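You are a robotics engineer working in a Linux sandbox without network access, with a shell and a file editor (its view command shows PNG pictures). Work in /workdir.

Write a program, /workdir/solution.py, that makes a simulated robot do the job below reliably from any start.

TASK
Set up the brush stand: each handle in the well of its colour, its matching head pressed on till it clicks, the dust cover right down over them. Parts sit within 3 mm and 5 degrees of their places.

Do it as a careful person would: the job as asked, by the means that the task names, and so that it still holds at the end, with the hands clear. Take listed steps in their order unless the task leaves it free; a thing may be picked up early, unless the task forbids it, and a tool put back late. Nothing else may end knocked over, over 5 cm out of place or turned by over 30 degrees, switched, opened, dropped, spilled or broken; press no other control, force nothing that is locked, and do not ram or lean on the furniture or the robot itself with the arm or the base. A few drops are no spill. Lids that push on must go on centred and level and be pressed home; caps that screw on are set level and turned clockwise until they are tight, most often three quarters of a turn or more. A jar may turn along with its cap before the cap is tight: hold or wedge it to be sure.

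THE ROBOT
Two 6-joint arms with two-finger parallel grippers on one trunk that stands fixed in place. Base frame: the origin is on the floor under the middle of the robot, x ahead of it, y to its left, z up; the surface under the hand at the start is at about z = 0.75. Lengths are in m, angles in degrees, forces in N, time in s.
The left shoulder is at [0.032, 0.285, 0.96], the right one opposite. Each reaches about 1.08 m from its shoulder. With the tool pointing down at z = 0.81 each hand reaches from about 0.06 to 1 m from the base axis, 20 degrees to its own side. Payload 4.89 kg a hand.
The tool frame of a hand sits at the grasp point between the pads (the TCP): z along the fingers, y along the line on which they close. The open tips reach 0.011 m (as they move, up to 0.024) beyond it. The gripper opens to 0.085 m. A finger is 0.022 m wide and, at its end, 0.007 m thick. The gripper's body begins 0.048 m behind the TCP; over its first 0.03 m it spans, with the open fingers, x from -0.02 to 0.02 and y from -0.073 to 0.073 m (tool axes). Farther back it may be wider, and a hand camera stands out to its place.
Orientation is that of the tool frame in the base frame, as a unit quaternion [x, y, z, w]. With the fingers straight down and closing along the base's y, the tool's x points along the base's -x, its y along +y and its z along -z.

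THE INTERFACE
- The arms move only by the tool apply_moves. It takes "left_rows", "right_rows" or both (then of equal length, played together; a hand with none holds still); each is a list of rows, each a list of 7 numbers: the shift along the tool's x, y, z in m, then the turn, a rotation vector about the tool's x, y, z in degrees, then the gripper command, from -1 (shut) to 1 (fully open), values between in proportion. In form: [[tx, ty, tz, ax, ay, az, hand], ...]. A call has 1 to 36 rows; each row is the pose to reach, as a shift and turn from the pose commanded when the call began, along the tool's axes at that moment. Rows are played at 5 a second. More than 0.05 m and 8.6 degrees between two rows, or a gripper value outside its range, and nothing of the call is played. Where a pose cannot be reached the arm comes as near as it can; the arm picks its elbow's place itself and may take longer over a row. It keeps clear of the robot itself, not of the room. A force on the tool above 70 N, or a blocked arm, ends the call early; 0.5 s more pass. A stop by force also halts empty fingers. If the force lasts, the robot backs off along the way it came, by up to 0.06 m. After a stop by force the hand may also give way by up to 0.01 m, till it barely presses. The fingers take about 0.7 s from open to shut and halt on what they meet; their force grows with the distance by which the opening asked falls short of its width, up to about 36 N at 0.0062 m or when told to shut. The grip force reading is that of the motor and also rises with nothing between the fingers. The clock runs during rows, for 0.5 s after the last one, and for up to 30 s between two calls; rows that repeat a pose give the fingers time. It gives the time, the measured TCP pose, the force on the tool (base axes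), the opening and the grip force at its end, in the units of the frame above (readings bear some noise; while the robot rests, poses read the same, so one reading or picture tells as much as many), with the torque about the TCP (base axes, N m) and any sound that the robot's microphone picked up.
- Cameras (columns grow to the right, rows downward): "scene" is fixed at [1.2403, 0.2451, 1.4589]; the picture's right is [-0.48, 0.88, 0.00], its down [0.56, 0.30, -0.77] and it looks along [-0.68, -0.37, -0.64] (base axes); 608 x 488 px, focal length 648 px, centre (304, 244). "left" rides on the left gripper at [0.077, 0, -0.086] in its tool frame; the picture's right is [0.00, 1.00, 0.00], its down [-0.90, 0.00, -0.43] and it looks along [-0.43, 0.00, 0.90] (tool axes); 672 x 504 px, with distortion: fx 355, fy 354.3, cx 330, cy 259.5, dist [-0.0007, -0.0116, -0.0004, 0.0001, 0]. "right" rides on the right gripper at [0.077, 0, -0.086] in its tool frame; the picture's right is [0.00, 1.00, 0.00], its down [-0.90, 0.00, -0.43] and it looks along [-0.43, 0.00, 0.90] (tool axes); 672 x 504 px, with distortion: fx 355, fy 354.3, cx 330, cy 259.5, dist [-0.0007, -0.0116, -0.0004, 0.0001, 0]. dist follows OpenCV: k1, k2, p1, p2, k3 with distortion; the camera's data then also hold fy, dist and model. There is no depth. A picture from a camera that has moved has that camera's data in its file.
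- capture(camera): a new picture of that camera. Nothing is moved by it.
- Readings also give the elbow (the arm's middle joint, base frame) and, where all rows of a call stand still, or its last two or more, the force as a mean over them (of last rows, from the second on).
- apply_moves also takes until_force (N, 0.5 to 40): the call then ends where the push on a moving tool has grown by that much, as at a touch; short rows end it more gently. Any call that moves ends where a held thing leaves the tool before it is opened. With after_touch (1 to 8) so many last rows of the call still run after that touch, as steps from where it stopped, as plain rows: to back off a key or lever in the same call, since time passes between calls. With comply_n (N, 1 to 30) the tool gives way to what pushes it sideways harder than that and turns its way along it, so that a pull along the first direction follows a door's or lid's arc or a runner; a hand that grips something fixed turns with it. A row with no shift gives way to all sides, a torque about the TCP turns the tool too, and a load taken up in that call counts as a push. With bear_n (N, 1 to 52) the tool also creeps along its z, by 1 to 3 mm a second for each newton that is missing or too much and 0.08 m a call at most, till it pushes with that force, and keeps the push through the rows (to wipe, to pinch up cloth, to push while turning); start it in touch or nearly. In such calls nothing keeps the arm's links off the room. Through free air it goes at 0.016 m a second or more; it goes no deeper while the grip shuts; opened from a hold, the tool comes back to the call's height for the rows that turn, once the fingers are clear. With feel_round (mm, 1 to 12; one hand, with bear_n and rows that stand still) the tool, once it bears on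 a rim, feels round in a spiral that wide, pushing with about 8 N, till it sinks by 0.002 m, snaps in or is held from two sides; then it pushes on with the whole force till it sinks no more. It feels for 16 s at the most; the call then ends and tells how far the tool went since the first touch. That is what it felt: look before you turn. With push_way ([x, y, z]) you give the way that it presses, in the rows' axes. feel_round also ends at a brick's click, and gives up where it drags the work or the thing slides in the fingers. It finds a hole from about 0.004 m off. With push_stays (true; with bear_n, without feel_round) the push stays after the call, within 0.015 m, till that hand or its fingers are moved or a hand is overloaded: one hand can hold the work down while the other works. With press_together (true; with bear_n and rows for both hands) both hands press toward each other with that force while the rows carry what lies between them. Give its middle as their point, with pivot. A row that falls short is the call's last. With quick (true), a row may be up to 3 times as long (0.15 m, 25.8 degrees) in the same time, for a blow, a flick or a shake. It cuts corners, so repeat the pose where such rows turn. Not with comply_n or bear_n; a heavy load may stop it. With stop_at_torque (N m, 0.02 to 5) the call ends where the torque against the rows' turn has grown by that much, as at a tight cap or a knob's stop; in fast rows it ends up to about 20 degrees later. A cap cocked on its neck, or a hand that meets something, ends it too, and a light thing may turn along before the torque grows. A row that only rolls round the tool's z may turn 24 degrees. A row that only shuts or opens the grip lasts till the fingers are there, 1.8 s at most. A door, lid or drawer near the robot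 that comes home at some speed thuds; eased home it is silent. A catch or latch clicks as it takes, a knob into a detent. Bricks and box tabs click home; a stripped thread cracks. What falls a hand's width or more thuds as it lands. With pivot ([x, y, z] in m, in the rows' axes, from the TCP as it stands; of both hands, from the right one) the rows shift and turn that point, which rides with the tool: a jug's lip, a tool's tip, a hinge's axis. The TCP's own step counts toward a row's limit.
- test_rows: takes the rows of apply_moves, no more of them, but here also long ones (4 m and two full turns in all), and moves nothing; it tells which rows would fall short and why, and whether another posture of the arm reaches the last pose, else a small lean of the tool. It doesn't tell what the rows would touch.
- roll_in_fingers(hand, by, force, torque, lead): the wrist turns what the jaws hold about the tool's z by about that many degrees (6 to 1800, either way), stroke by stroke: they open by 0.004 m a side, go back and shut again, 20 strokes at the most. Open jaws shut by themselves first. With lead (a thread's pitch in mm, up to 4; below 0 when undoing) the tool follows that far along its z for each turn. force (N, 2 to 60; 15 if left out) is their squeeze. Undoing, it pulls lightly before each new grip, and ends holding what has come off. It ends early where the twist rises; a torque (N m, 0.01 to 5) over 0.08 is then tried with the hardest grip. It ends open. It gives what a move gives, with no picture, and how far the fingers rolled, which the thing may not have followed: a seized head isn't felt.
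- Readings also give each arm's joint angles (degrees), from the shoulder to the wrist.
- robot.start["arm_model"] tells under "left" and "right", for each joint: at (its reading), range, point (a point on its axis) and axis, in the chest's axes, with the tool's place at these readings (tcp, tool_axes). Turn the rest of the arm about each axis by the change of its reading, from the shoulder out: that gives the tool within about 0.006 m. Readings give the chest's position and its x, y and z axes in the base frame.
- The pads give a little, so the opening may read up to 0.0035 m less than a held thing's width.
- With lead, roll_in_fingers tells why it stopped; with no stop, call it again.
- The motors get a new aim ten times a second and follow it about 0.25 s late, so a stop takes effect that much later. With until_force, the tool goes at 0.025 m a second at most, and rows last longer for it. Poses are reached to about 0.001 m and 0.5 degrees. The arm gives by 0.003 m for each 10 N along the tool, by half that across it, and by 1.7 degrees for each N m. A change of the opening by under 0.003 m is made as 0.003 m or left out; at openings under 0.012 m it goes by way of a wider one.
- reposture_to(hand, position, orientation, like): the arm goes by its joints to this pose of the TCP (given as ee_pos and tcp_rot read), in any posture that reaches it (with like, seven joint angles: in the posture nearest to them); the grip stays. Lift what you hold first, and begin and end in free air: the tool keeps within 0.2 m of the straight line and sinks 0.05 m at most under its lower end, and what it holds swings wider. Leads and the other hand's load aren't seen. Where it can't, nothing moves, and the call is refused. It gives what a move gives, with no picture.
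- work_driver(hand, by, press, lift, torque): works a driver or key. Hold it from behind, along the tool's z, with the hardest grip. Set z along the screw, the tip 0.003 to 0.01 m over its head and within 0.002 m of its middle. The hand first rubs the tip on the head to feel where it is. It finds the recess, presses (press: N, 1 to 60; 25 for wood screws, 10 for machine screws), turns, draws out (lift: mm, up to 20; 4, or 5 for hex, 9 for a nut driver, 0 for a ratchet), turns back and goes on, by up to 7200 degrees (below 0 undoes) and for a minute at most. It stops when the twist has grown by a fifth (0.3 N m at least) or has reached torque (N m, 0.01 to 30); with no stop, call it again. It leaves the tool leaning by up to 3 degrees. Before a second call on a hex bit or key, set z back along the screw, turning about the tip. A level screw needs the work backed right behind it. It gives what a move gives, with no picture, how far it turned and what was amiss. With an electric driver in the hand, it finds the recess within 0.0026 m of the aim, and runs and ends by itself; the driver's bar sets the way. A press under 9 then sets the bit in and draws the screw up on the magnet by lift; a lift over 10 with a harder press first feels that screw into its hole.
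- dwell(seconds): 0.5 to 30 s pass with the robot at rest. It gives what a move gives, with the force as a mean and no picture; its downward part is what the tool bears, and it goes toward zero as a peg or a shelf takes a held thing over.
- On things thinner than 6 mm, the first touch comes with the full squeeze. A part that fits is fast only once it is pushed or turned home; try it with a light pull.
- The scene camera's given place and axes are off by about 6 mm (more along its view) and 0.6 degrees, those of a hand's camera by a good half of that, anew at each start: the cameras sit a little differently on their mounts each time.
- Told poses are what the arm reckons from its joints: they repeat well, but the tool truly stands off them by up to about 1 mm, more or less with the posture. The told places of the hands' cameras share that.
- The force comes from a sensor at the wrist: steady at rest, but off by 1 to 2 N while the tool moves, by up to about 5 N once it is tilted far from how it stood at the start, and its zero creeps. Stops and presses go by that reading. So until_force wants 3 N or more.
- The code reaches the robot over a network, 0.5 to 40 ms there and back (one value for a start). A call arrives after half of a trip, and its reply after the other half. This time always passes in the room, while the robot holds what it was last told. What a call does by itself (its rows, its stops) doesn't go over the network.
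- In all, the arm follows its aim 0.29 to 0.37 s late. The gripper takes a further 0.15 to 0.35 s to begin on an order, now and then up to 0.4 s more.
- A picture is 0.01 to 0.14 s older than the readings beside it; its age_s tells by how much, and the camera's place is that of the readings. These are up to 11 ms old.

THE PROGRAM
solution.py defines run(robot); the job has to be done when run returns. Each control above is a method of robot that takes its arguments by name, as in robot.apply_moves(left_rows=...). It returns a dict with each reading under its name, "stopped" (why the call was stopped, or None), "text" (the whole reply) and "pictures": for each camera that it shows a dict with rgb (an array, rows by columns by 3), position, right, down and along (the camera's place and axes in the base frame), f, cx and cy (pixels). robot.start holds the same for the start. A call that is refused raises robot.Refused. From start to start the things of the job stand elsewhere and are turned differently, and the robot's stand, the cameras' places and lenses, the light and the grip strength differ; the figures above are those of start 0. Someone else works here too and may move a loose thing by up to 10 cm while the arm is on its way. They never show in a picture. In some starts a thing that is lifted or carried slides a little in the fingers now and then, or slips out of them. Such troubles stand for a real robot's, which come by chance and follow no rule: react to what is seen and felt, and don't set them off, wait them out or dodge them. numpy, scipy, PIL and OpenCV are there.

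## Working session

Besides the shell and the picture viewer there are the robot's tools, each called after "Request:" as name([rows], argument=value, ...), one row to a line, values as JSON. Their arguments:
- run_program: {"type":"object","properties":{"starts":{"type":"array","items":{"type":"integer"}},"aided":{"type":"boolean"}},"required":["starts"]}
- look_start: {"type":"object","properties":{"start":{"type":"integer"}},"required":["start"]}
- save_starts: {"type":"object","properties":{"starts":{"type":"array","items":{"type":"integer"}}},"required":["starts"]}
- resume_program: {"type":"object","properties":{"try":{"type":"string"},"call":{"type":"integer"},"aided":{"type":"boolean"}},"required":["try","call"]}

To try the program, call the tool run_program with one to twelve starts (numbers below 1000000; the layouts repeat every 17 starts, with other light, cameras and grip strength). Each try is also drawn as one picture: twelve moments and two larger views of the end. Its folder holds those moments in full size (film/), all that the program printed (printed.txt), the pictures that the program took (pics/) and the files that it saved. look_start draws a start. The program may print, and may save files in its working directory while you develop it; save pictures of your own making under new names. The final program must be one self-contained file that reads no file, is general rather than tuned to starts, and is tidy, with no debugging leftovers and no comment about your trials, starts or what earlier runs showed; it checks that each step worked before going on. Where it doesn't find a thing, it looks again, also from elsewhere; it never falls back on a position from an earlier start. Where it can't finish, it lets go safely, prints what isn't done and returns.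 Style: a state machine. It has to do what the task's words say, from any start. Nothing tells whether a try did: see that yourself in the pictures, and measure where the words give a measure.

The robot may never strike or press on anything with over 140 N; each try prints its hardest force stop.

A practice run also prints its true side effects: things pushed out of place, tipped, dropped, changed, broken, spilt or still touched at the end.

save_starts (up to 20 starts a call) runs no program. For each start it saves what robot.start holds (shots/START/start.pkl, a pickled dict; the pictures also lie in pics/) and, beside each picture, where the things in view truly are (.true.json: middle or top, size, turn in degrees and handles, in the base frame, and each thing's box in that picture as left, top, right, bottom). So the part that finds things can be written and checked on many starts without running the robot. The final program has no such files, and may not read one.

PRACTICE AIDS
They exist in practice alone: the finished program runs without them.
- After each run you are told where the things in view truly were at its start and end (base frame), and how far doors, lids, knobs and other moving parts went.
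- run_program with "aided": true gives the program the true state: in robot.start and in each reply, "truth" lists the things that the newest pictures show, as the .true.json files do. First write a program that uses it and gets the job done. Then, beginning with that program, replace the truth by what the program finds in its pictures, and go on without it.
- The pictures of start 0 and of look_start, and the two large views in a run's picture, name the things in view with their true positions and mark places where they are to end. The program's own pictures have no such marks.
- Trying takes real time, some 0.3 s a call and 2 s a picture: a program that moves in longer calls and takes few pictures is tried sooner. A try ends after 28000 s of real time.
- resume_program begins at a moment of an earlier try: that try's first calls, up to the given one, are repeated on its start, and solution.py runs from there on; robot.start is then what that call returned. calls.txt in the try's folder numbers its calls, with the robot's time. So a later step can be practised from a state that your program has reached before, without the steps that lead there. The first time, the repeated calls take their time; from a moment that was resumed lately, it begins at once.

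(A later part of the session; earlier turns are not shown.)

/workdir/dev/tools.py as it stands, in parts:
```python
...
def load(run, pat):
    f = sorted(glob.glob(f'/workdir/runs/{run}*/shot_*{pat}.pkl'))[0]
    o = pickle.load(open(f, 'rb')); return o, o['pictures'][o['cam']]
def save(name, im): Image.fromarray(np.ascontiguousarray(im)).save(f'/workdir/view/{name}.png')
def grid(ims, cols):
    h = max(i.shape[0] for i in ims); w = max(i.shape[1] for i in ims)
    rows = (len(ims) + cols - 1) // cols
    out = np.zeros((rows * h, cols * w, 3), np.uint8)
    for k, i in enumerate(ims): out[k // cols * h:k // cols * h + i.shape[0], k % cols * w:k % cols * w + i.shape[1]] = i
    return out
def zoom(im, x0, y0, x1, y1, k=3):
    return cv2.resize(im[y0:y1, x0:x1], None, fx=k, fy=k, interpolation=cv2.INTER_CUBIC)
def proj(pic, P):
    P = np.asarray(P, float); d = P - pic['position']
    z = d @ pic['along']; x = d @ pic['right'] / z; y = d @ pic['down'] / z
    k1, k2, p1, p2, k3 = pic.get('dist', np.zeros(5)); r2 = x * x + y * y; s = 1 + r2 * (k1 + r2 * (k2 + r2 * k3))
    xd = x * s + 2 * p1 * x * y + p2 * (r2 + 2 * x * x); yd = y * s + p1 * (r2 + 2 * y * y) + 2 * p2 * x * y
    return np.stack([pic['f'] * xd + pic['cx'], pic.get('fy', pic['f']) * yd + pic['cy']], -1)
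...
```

View /workdir/view/a.png

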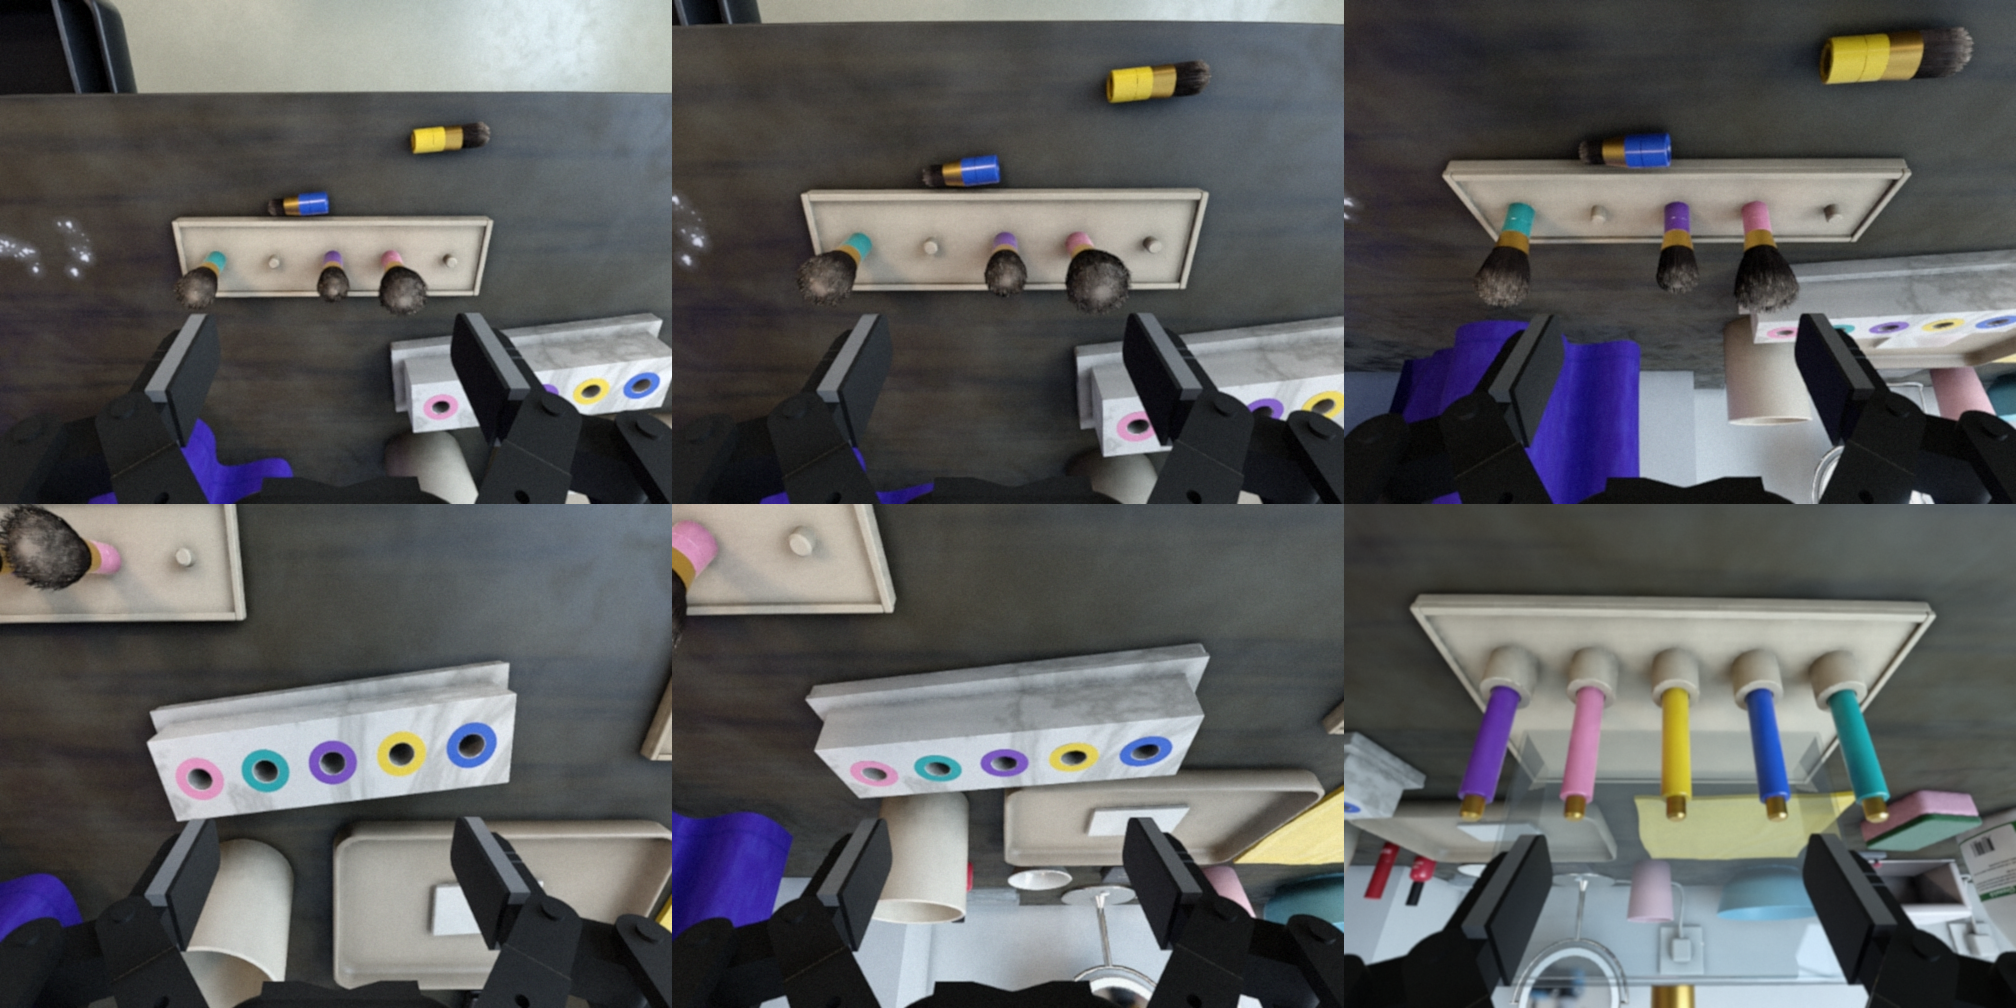

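View /workdir/view/b.png

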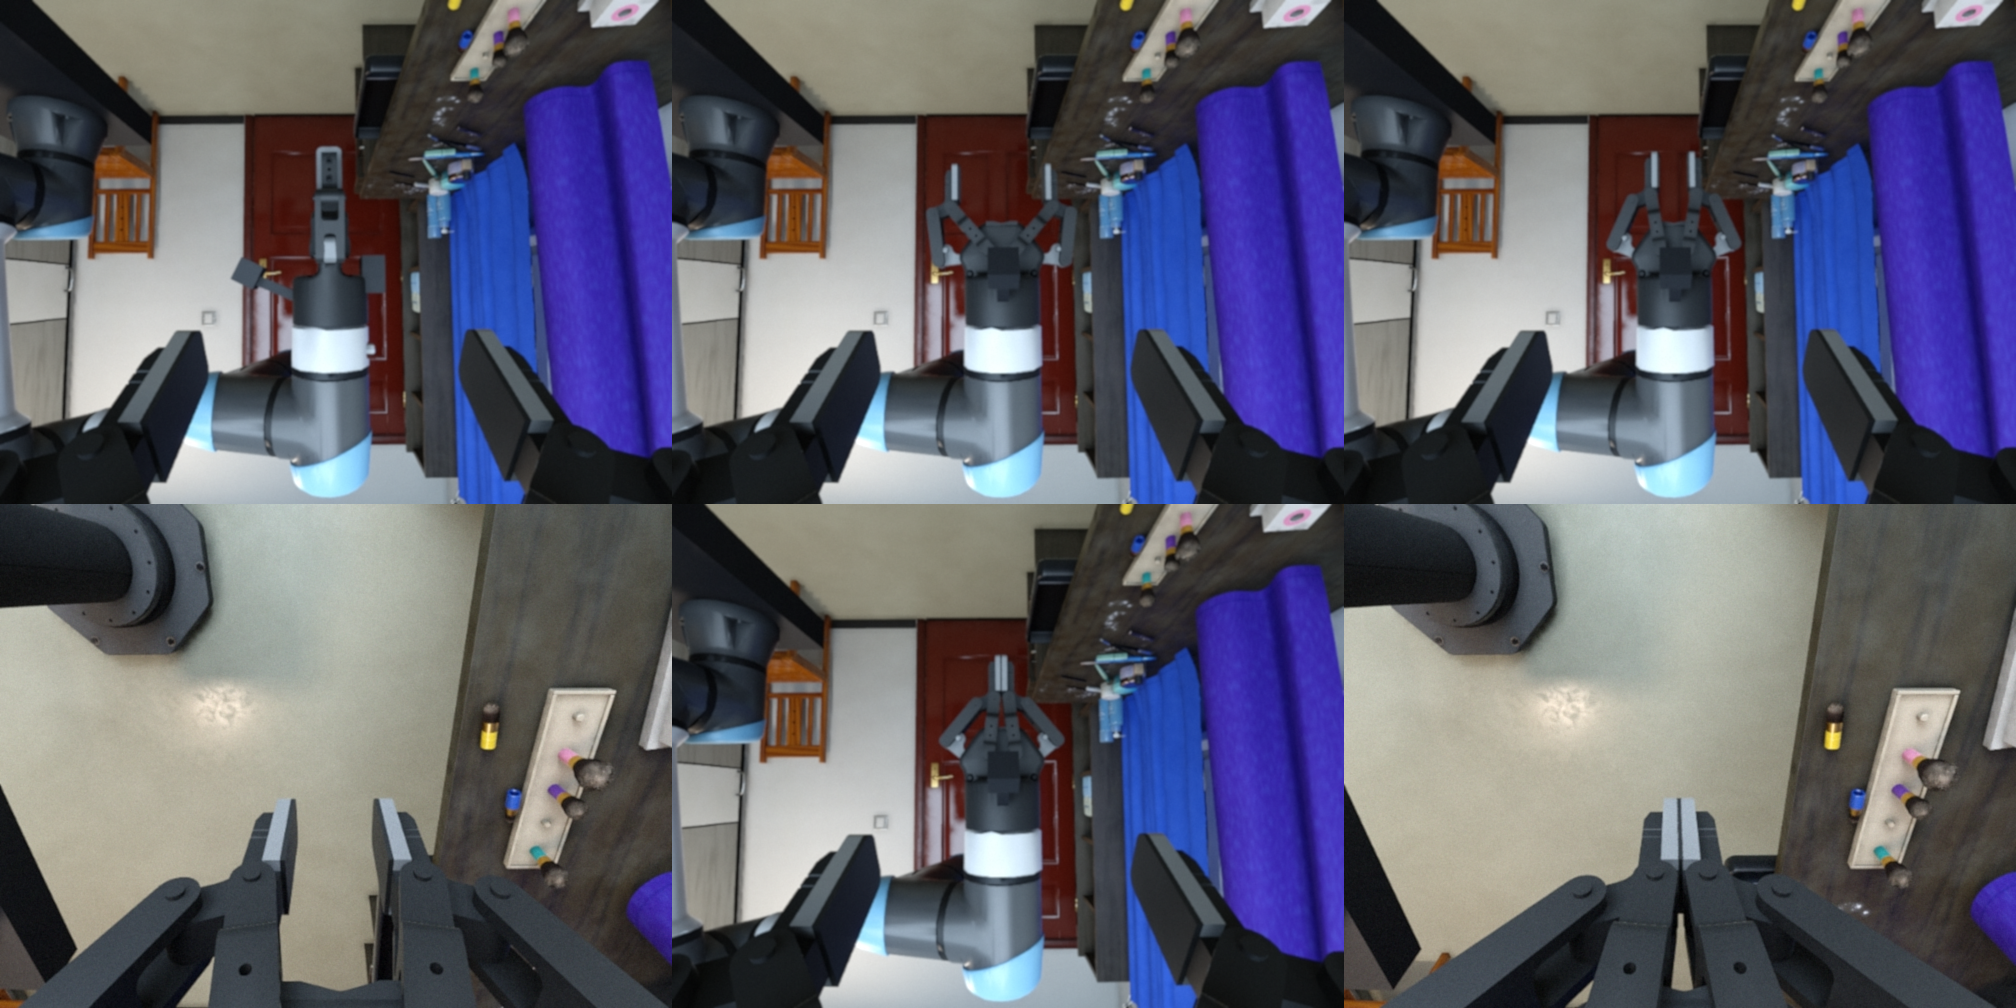

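```bash
cd /workdir/dev; python3 -c "
from tools import *
a=load('002','heads_side')[1]['rgb']; b=load('002','handles_side')[1]['rgb']; c=load('002','stand')[1]['rgb']
save('a',grid([zoom(a,440,0,660,120,4),zoom(a,200,110,420,230,4),zoom(a,110,180,330,330,4)[:600],zoom(a,300,180,520,330,4),zoom(b,220,130,440,330,4)[200:],zoom(c,260,180,480,310,4)],2))
import pickle
from scipy.spatial.transform import Rotation as Rot
for s in range(17):
    st=pickle.load(open(f'../shots/{s}/start.pkl','rb'))
    for h in ['left','right']:
        p=st['pictures'][h]; R=Rot.from_quat(st[h+'_tcp_rot']).as_matrix()
        print(s,h,np.round(R.T@(p['position']-st[h+'_ee_pos']),4),np.round(R.T@p['along'],3),p['f'],p['cx'],p['cy'],p['dist'],p['rgb'].shape[:2], st[h+'_tcp_rot'])
" | cut -c1-190 | awk 'NR<=12'
```

```text
0 left [ 0.0767  0.0016 -0.0871] [-0.43  -0.001  0.903] 355.0 330.0 259.5 [-0.0007 -0.0116 -0.0004  0.0001  0.    ] (504, 672) [0.0, 1.0, 0.0, 0.0]
0 right [ 0.0751 -0.0001 -0.0867] [-0.43  -0.001  0.903] 355.0 330.0 259.5 [-0.0007 -0.0116 -0.0004  0.0001  0.    ] (504, 672) [0.0, 1.0, 0.0, 0.0]
1 left [ 0.0777  0.0005 -0.0871] [-0.43   0.001  0.903] 355.0 330.0 259.5 [-0.0007 -0.0116 -0.0004  0.0001  0.    ] (504, 672) [0.0, 1.0, 0.0, 0.0]
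1 right [ 0.0762  0.0012 -0.0871] [-0.43   0.001  0.903] 355.0 330.0 259.5 [-0.0007 -0.0116 -0.0004  0.0001  0.    ] (504, 672) [0.0, 1.0, 0.0, 0.0]
2 left [ 0.0771 -0.0013 -0.0868] [-0.429  0.     0.903] 355.0 330.0 259.5 [-0.0007 -0.0116 -0.0004  0.0001  0.    ] (504, 672) [0.0, 1.0, 0.0, 0.001]
2 right [ 0.078   0.0006 -0.087 ] [-0.429 -0.     0.903] 355.0 330.0 259.5 [-0.0007 -0.0116 -0.0004  0.0001  0.    ] (504, 672) [0.0, 1.0, 0.0, 0.0]
3 left [ 0.0767  0.0015 -0.087 ] [-0.43  -0.001  0.903] 355.0 330.0 259.5 [-0.0007 -0.0116 -0.0004  0.0001  0.    ] (504, 672) [0.0, 1.0, 0.0, 0.0]
3 right [ 0.0748 -0.0001 -0.0872] [-0.429 -0.     0.904] 355.0 330.0 259.5 [-0.0007 -0.0116 -0.0004  0.0001  0.    ] (504, 672) [0.0, 1.0, 0.0, 0.002]
4 left [ 0.0778 -0.0001 -0.0868] [-0.429 -0.     0.903] 355.0 330.0 259.5 [-0.0007 -0.0116 -0.0004  0.0001  0.    ] (504, 672) [0.0, 1.0, 0.0, 0.001]
4 right [ 0.0767  0.001  -0.0866] [-0.43   0.001  0.903] 355.0 330.0 259.5 [-0.0007 -0.0116 -0.0004  0.0001  0.    ] (504, 672) [0.0, 1.0, 0.0, -0.001]
5 left [ 0.0761 -0.0012 -0.087 ] [-0.433  0.001  0.902] 355.0 330.0 259.5 [-0.0007 -0.0116 -0.0004  0.0001  0.    ] (504, 672) [0.0, 1.0, 0.0, 0.0]
5 right [ 0.0781 -0.0007 -0.0867] [-0.433  0.002  0.902] 355.0 330.0 259.5 [-0.0007 -0.0116 -0.0004  0.0001  0.    ] (504, 672) [0.0, 1.0, 0.0, 0.001]
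```

View /workdir/view/a.png

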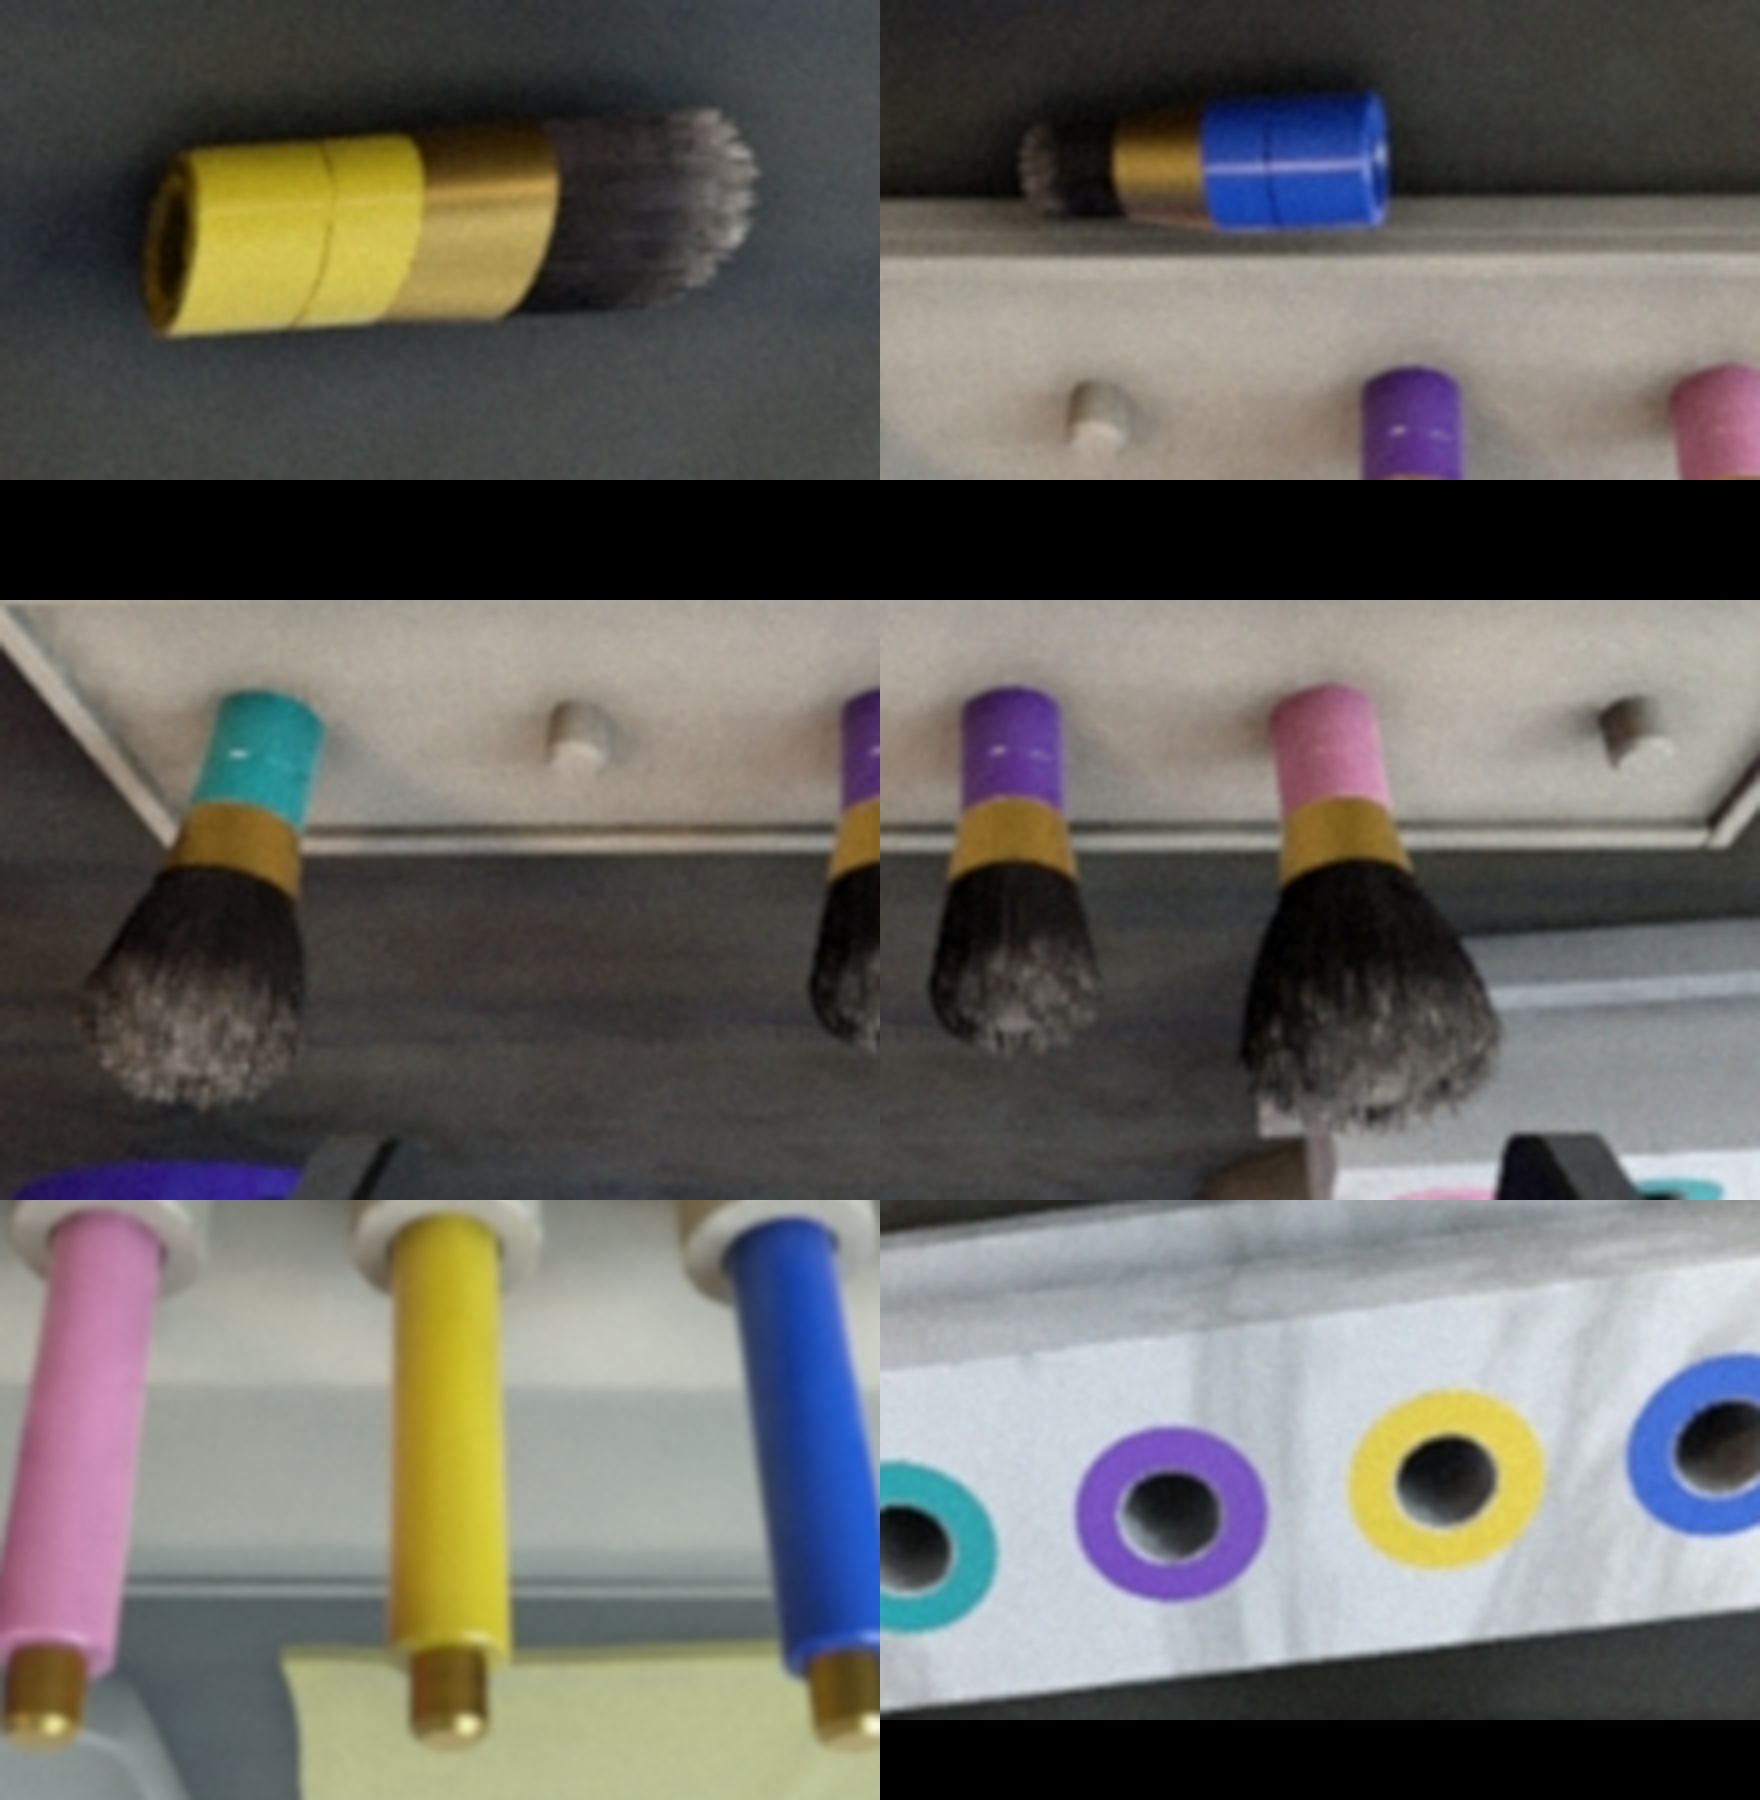

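```bash
cd /workdir/dev; python3 -c "
from tools import *
from scipy.spatial.transform import Rotation as Rot
np.set_printoptions(suppress=True,linewidth=200)
for f in sorted(glob.glob('../runs/002*/shot*pkl')):
    o=pickle.load(open(f,'rb')); h=o['cam']
    if h=='scene': continue
    p=o['pictures'][h]; R=Rot.from_quat(o[h+'_tcp_rot']).as_matrix()
    print(f[-22:],np.round(R.T@(p['position']-o[h+'_ee_pos']),4),np.round(R.T@p['along'],4),np.round(R.T@p['right'],4),p['age_s'])
"; python3 -c "
import pickle,numpy as np
from tools import *
ims=[]
for s in range(12):
    st=pickle.load(open(f'../shots/{s}/start.pkl','rb'))
    im=st['pictures']['right' if s%2 else 'left']['rgb']
    ims.append(cv2.resize(im,(504,378),interpolation=cv2.INTER_AREA))
save('a',grid(ims,4))
"
```

```text
ot_000_right_start.pkl [ 0.0762  0.0014 -0.087 ] [-0.4298  0.0011  0.9029] [ 0.0005  1.     -0.0009] 0.031
_001_right_heads25.pkl [ 0.0764  0.0013 -0.0867] [-0.4307  0.0008  0.9024] [ 0.0011  1.     -0.0003] 0.037
_002_right_heads18.pkl [ 0.0764  0.0014 -0.0868] [-0.4313  0.0007  0.9022] [ 0.0009  1.     -0.0004] 0.021
3_right_heads_side.pkl [ 0.0762  0.0014 -0.0865] [-0.4312  0.0004  0.9022] [ 0.0006  1.     -0.0003] 0.039
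ot_005_right_stand.pkl [ 0.0762  0.0013 -0.087 ] [-0.4294  0.0003  0.9031] [-0.0001  1.     -0.0005] 0.021
6_right_stand_side.pkl [ 0.0758  0.0012 -0.0866] [-0.4292  0.0019  0.9033] [ 0.0012  1.     -0.0016] 0.026
07_right_stand_top.pkl [ 0.0762  0.0013 -0.0868] [-0.43   -0.0001  0.9028] [0.0011 1.     0.0007] 0.044
t_008_left_handles.pkl [ 0.0777  0.0004 -0.0872] [-0.4299  0.0006  0.9029] [ 0.0001  1.     -0.0007] 0.024
_left_handles_side.pkl [ 0.0773  0.0004 -0.0872] [-0.4305  0.0018  0.9025] [-0.0003  1.     -0.002 ] 0.02
1_left_grip_open_y.pkl [ 0.0762 -0.0011 -0.0868] [-0.4301 -0.0009  0.9028] [0.0011 1.     0.0016] 0.028
2_left_grip_open_x.pkl [ 0.0761 -0.0013 -0.087 ] [-0.4292  0.0021  0.9033] [ 0.0019  1.     -0.0014] 0.05
013_left_grip_30_x.pkl [ 0.0761 -0.0014 -0.087 ] [-0.4292  0.002   0.9033] [ 0.0019  1.     -0.0013] 0.025
ot_014_right_own30.pkl [ 0.0785  0.001  -0.0867] [-0.4305 -0.0013  0.9025] [-0.0001  1.      0.0014] 0.042
5_left_grip_shut_x.pkl [ 0.0761 -0.0014 -0.087 ] [-0.4292  0.0021  0.9033] [ 0.0019  1.     -0.0014] 0.019
hot_016_right_own0.pkl [ 0.0785  0.001  -0.0867] [-0.4305 -0.0013  0.9025] [-0.0001  1.      0.0014] 0.046
7_left_grip_shut_y.pkl [ 0.076  -0.0013 -0.0869] [-0.4292  0.002   0.9032] [ 0.0019  1.     -0.0014] 0.025
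```

View /workdir/view/a.png

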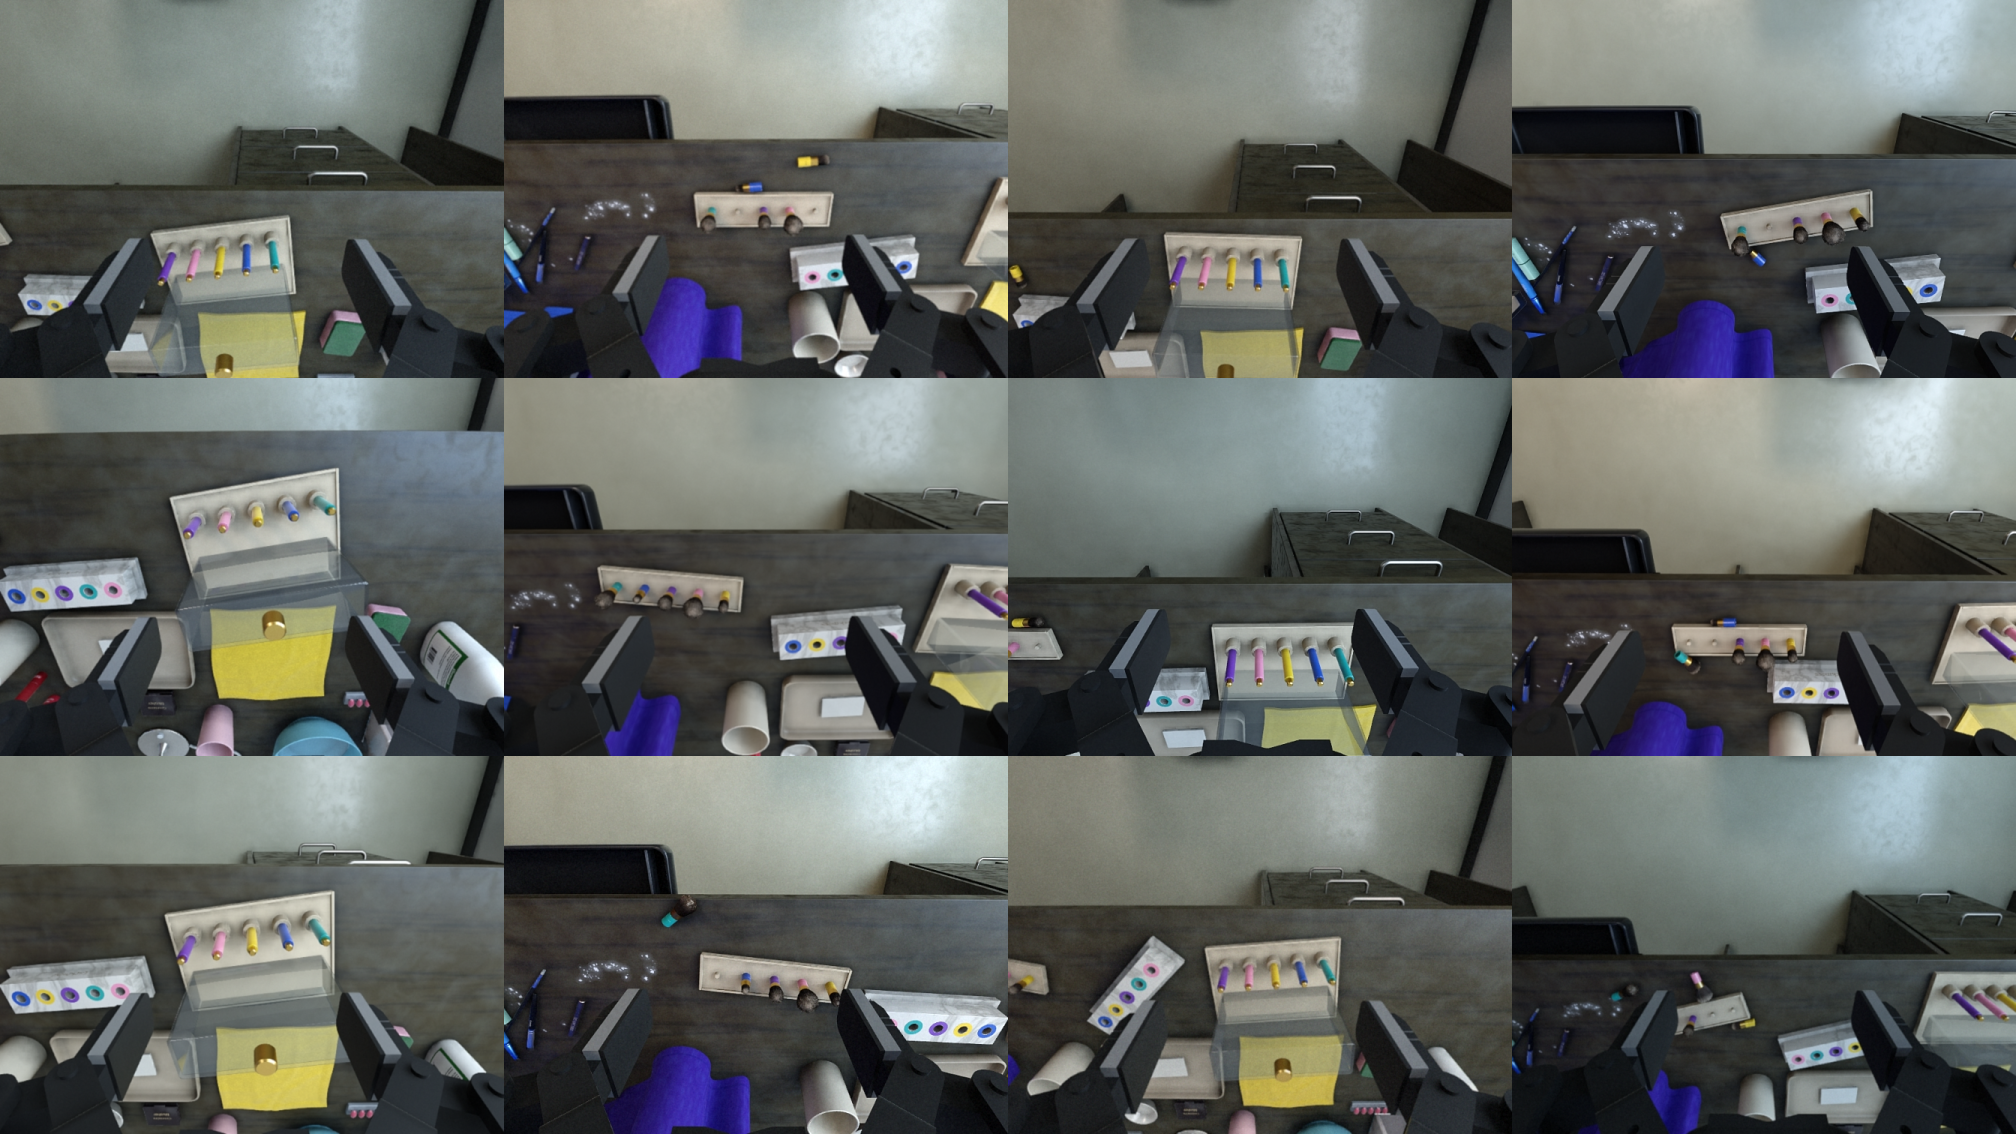

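```bash
cd /workdir/dev; cat >> tools.py <<'E'
from scipy.spatial.transform import Rotation as Rot
np.set_printoptions(suppress=True, linewidth=200)
def rectify(pic, p0, ex, ey, xr, yr, k=4, step=10):
    """orthographic view of the plane p0 + x ex + y ey (mm ranges), k px per mm, with a grid."""
    xs = np.arange(xr[0], xr[1], 1 / k); ys = np.arange(yr[0], yr[1], 1 / k)
    X, Y = np.meshgrid(xs, ys)
    uv = proj(pic, np.asarray(p0) + (X[..., None] * ex + Y[..., None] * ey) / 1000).astype(np.float32)
    im = cv2.remap(pic['rgb'], uv[..., 0], uv[..., 1], cv2.INTER_CUBIC)
    ov = im.copy()
    for x in range(int(np.ceil(xr[0] / step)) * step, int(xr[1]), step):
        c = int((x - xr[0]) * k); cv2.line(ov, (c, 0), (c, len(ys)), (0, 255, 0), 1)
    for y in range(int(np.ceil(yr[0] / step)) * step, int(yr[1]), step):
        c = int((y - yr[0]) * k); cv2.line(ov, (0, c), (len(xs), c), (0, 255, 0), 1)
    im = cv2.addWeighted(im, 0.75, ov, 0.25, 0)
    for x in range(int(np.ceil(xr[0] / step / 2)) * step * 2, int(xr[1]), step * 2): cv2.putText(im, str(x), (int((x - xr[0]) * k) - 8, 12), 0, 0.4, (255, 255, 0), 1)
    for y in range(int(np.ceil(yr[0] / step / 2)) * step * 2, int(yr[1]), step * 2): cv2.putText(im, str(y), (0, int((y - yr[0]) * k) + 4), 0, 0.4, (255, 255, 0), 1)
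    return im
E
python3 -c "
from tools import *
ims=[]
for t,ax in [('grip_shut_y',0),('grip_30_x',1)]:
    o,p=load('002',t); R=Rot.from_quat(o['right_tcp_rot']).as_matrix()
    p['rgb']=(255*(p['rgb']/255.)**0.55).astype(np.uint8)
    ims.append(rectify(p,o['right_ee_pos'],R[:,ax],R[:,2],(-120,120) if ax==0 else (-90,90),(-220,40),4))
save('a',np.hstack(ims))
"
```

```text
(no output)
```

View /workdir/view/a.png

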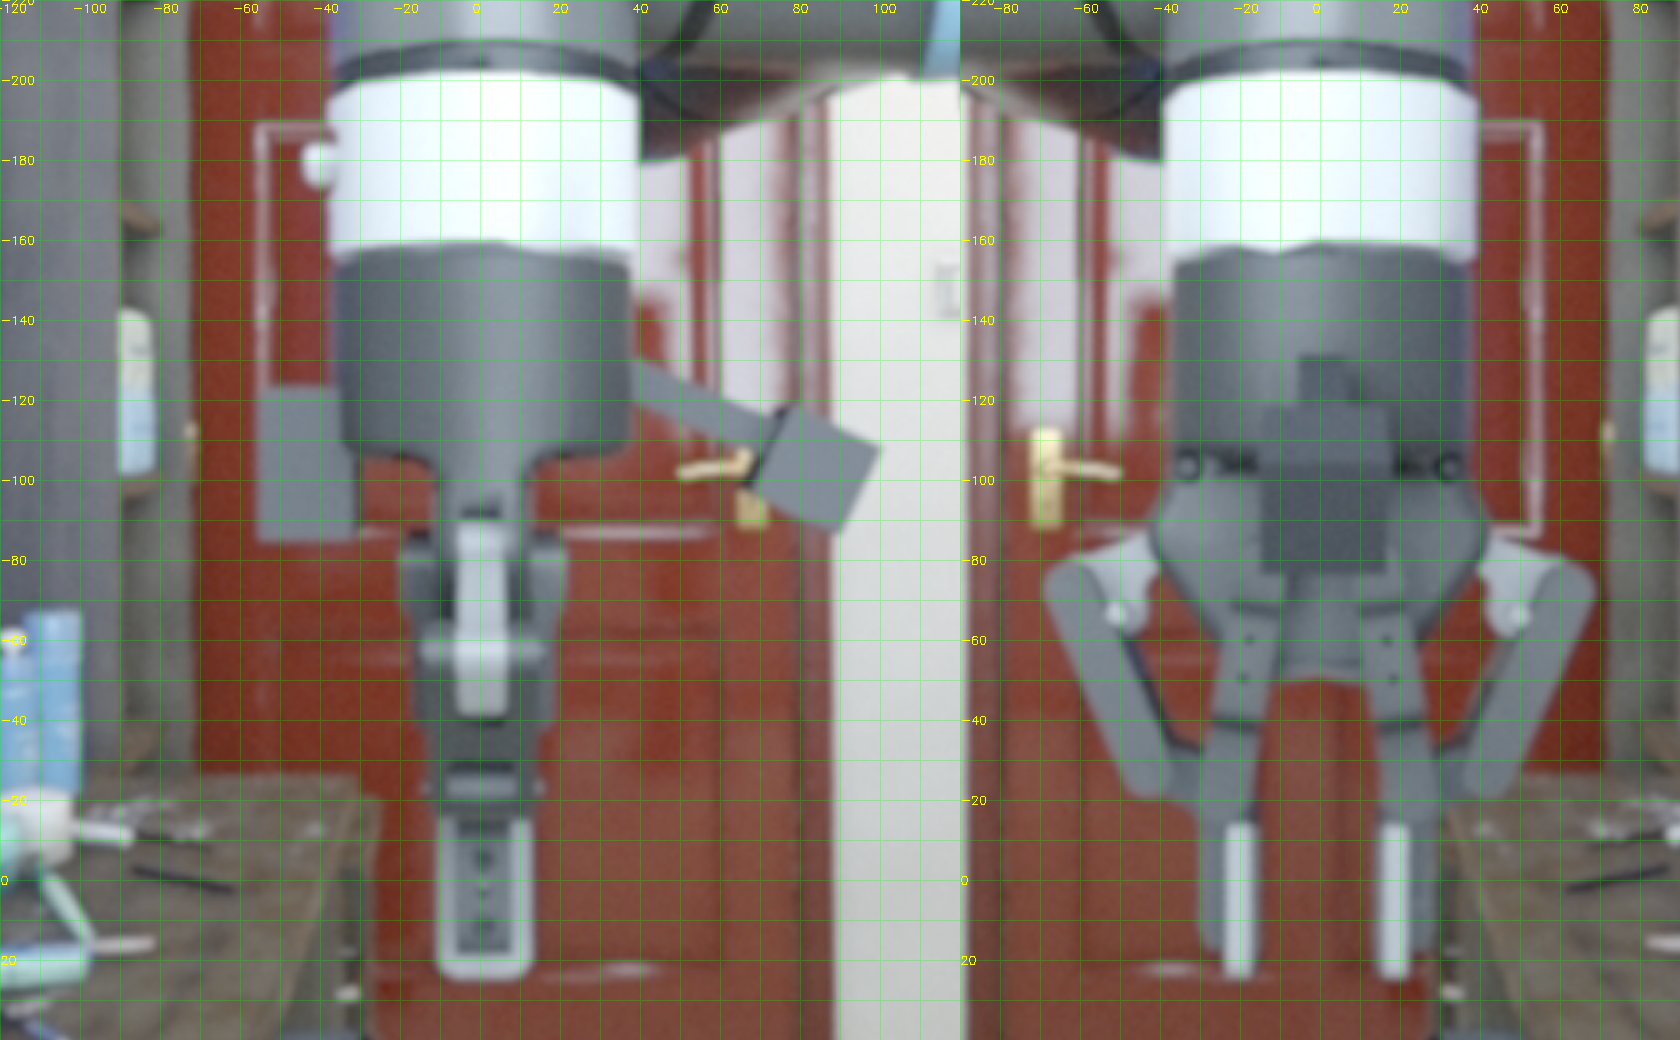

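```bash
cd /workdir
cat > dev/kin_test.py <<'E'
import pickle, glob, numpy as np
from scipy.spatial.transform import Rotation as Rot
np.set_printoptions(suppress=True, linewidth=200, precision=4)
st=pickle.load(open('/workdir/shots/1/start.pkl','rb'))
for h in ('left','right'):
    m=st['arm_model'][h]
    def fk(q):
        R=np.eye(3); t=np.zeros(3); pts=[]; axs=[]
        for i in range(7):
            p=np.array(m['point'][i]); a=np.array(m['axis'][i])
            pts.append(R@p+t); axs.append(R@a)
            if not a.any(): continue
            Ri=Rot.from_rotvec(a/np.linalg.norm(a)*np.radians(q[i]-m['at'][i])).as_matrix()
            t=t+R@(p-Ri@p); R=R@Ri
        return np.array(pts),np.array(axs),R@np.array(m['tcp'])+t,R@np.array(m['tool_axes']).T
    pts,axs,tcp,R=fk([0,0,0,90,90,90,0]); print(h,pts,axs,tcp,R,sep='\n')
    for f in sorted(glob.glob('/workdir/runs/002*/shot*pkl'))[::3]:
        o=pickle.load(open(f,'rb')); _,_,tcp,R=fk(o[h+'_joint angles'])
        print((tcp+o['chest position']-o[h+'_ee_pos'])*1000, Rot.from_matrix(R@Rot.from_quat(o[h+'_tcp_rot']).as_matrix().T).as_rotvec(degrees=True))
E
python3 dev/kin_test.py
```

```text
left
[[0.06   0.42   0.    ]
 [0.06   0.282  0.    ]
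 [0.06   0.282  0.    ]
 [0.06   0.413  0.425 ]
 [0.452  0.413  0.425 ]
 [0.452  0.286  0.425 ]
 [0.552  0.286  0.3249]]
[[ 0.      0.     -1.    ]
 [-0.0001  1.      0.    ]
 [ 0.      0.      0.    ]
 [-0.0001  1.     -0.    ]
 [ 0.0001 -1.      0.    ]
 [ 1.      0.0001 -0.    ]
 [ 0.     -0.      1.    ]]
[0.552  0.286  0.1829]
[[-1.     -0.0001 -0.    ]
 [-0.0001  1.      0.    ]
 [ 0.      0.     -1.    ]]
[-0.0526 -0.3017  0.608 ] [-0.0025 -0.0986  0.0057]
[-0.0526 -0.3017  0.608 ] [-0.0025 -0.0986  0.0057]
[-0.0526 -0.2017  0.608 ] [-0.0025 -0.0986  0.0057]
[ 0.3916 -0.0524  0.0608] [ 0.0949 -0.067   0.0122]
[-0.1472  0.1146 -0.2078] [0.0612 0.0702 0.1132]
[-0.1472  0.1146 -0.2078] [0.0612 0.0702 0.1132]
right
[[ 0.06   -0.42    0.    ]
 [ 0.06   -0.282   0.    ]
 [ 0.06   -0.282   0.    ]
 [ 0.06   -0.413   0.425 ]
 [ 0.452  -0.4131  0.425 ]
 [ 0.452  -0.2861  0.425 ]
 [ 0.552  -0.2861  0.3251]]
[[ 0.      0.      1.    ]
 [ 0.      1.      0.    ]
 [ 0.      0.      0.    ]
 [ 0.      1.      0.    ]
 [-0.     -1.     -0.    ]
 [-1.      0.     -0.0001]
 [ 0.0001  0.0001 -1.    ]]
[ 0.552 -0.286  0.183]
[[-1.      0.      0.0001]
 [ 0.      1.      0.0001]
 [-0.0001  0.0001 -1.    ]]
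[-0.0768 -0.2203  0.2227] [ 0.0058 -0.0085 -0.0028]
[ 0.0891 -0.0538 -0.1311] [ 0.0317 -0.1008 -0.0391]
[-0.1958 -0.142  -0.1983] [0.036  0.0206 0.0628]
[0.0213 0.4571 0.4012] [ 0.0349 -0.1186 -0.0172]
[-0.6487  0.167  -0.0039] [-0.06    0.079  -0.0406]
[-0.5487  0.167  -0.1039] [-0.06    0.079  -0.0406]
```

Request:
save_starts(starts=[18,19,23,28,33,35])

```text
shots/18: start.pkl, pics/000_scene.true.json, pics/000_right.true.json, pics/000_left.true.json
shots/19: start.pkl, pics/000_scene.true.json, pics/000_right.true.json, pics/000_left.true.json
shots/23: start.pkl, pics/000_scene.true.json, pics/000_right.true.json, pics/000_left.true.json
shots/28: start.pkl, pics/000_scene.true.json, pics/000_right.true.json, pics/000_left.true.json
shots/33: start.pkl, pics/000_scene.true.json, pics/000_right.true.json, pics/000_left.true.json
shots/35: start.pkl, pics/000_scene.true.json, pics/000_right.true.json, pics/000_left.true.json
```

```bash
cd /workdir; python3 -c "
import json
for s in [1,18,35,2,19,6,23,11,28,16,33]:
    T=json.load(open(f'shots/{s}/pics/000_scene.true.json'))['things']
    print(s,[(t['name'][:6],t['centre'][:2],t['yaw'],t['tilt']) for t in T if (t.get('tilt') or 'stand' in t['name'])])
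"
```

```text
1 [('brush ', [0.895, -0.106], 98.0, 0), ('blendi', [0.709, -0.191], -11.0, 89), ('shader', [0.753, -0.289], -165.0, 95)]
18 [('brush ', [0.895, -0.106], 98.0, 0), ('blendi', [0.709, -0.191], -11.0, 89), ('shader', [0.753, -0.289], -165.0, 95)]
35 [('brush ', [0.895, -0.106], 98.0, 0), ('blendi', [0.709, -0.191], -11.0, 89), ('shader', [0.753, -0.289], -165.0, 95)]
2 [('brush ', [0.898, -0.156], -94.0, 0), ('blushe', [0.795, -0.503], -124.0, 69), ('blendi', [0.807, -0.245], 93.0, 89), ('shader', [0.782, -0.41], -13.0, 95)]
19 [('brush ', [0.898, -0.156], -94.0, 0), ('blushe', [0.795, -0.503], -124.0, 69), ('blendi', [0.807, -0.245], 93.0, 89), ('shader', [0.782, -0.41], -13.0, 95)]
6 [('brush ', [0.89, 0.022], -88.0, 0), ('blendi', [0.749, -0.147], -173.0, 89), ('shader', [0.779, -0.267], -87.0, 95)]
23 [('brush ', [0.89, 0.022], -88.0, 0), ('blendi', [0.749, -0.147], -173.0, 89), ('shader', [0.779, -0.267], -87.0, 95), ('eyebro', [0.855, -0.523], 54.0, 90)]
11 [('brush ', [0.865, -0.017], 107.0, 0), ('powder', [0.734, -0.277], -94.0, 79), ('blushe', [0.747, -0.422], 29.0, 83), ('blendi', [0.826, -0.201], 20.0, 89), ('shader', [0.775, -0.365], 81.0, 95)]
28 [('brush ', [0.865, -0.017], 107.0, 0), ('powder', [0.734, -0.277], -94.0, 79), ('blushe', [0.747, -0.422], 29.0, 83), ('blendi', [0.826, -0.201], 20.0, 89), ('shader', [0.775, -0.365], 81.0, 95)]
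16 [('brush ', [0.901, -0.211], -92.0, 0), ('blushe', [0.763, -0.482], -142.0, 66), ('shader', [0.817, -0.408], -128.0, 87)]
33 [('brush ', [0.901, -0.212], -92.0, 0), ('blushe', [0.763, -0.482], -142.0, 66), ('shader', [0.817, -0.408], -128.0, 87)]
```

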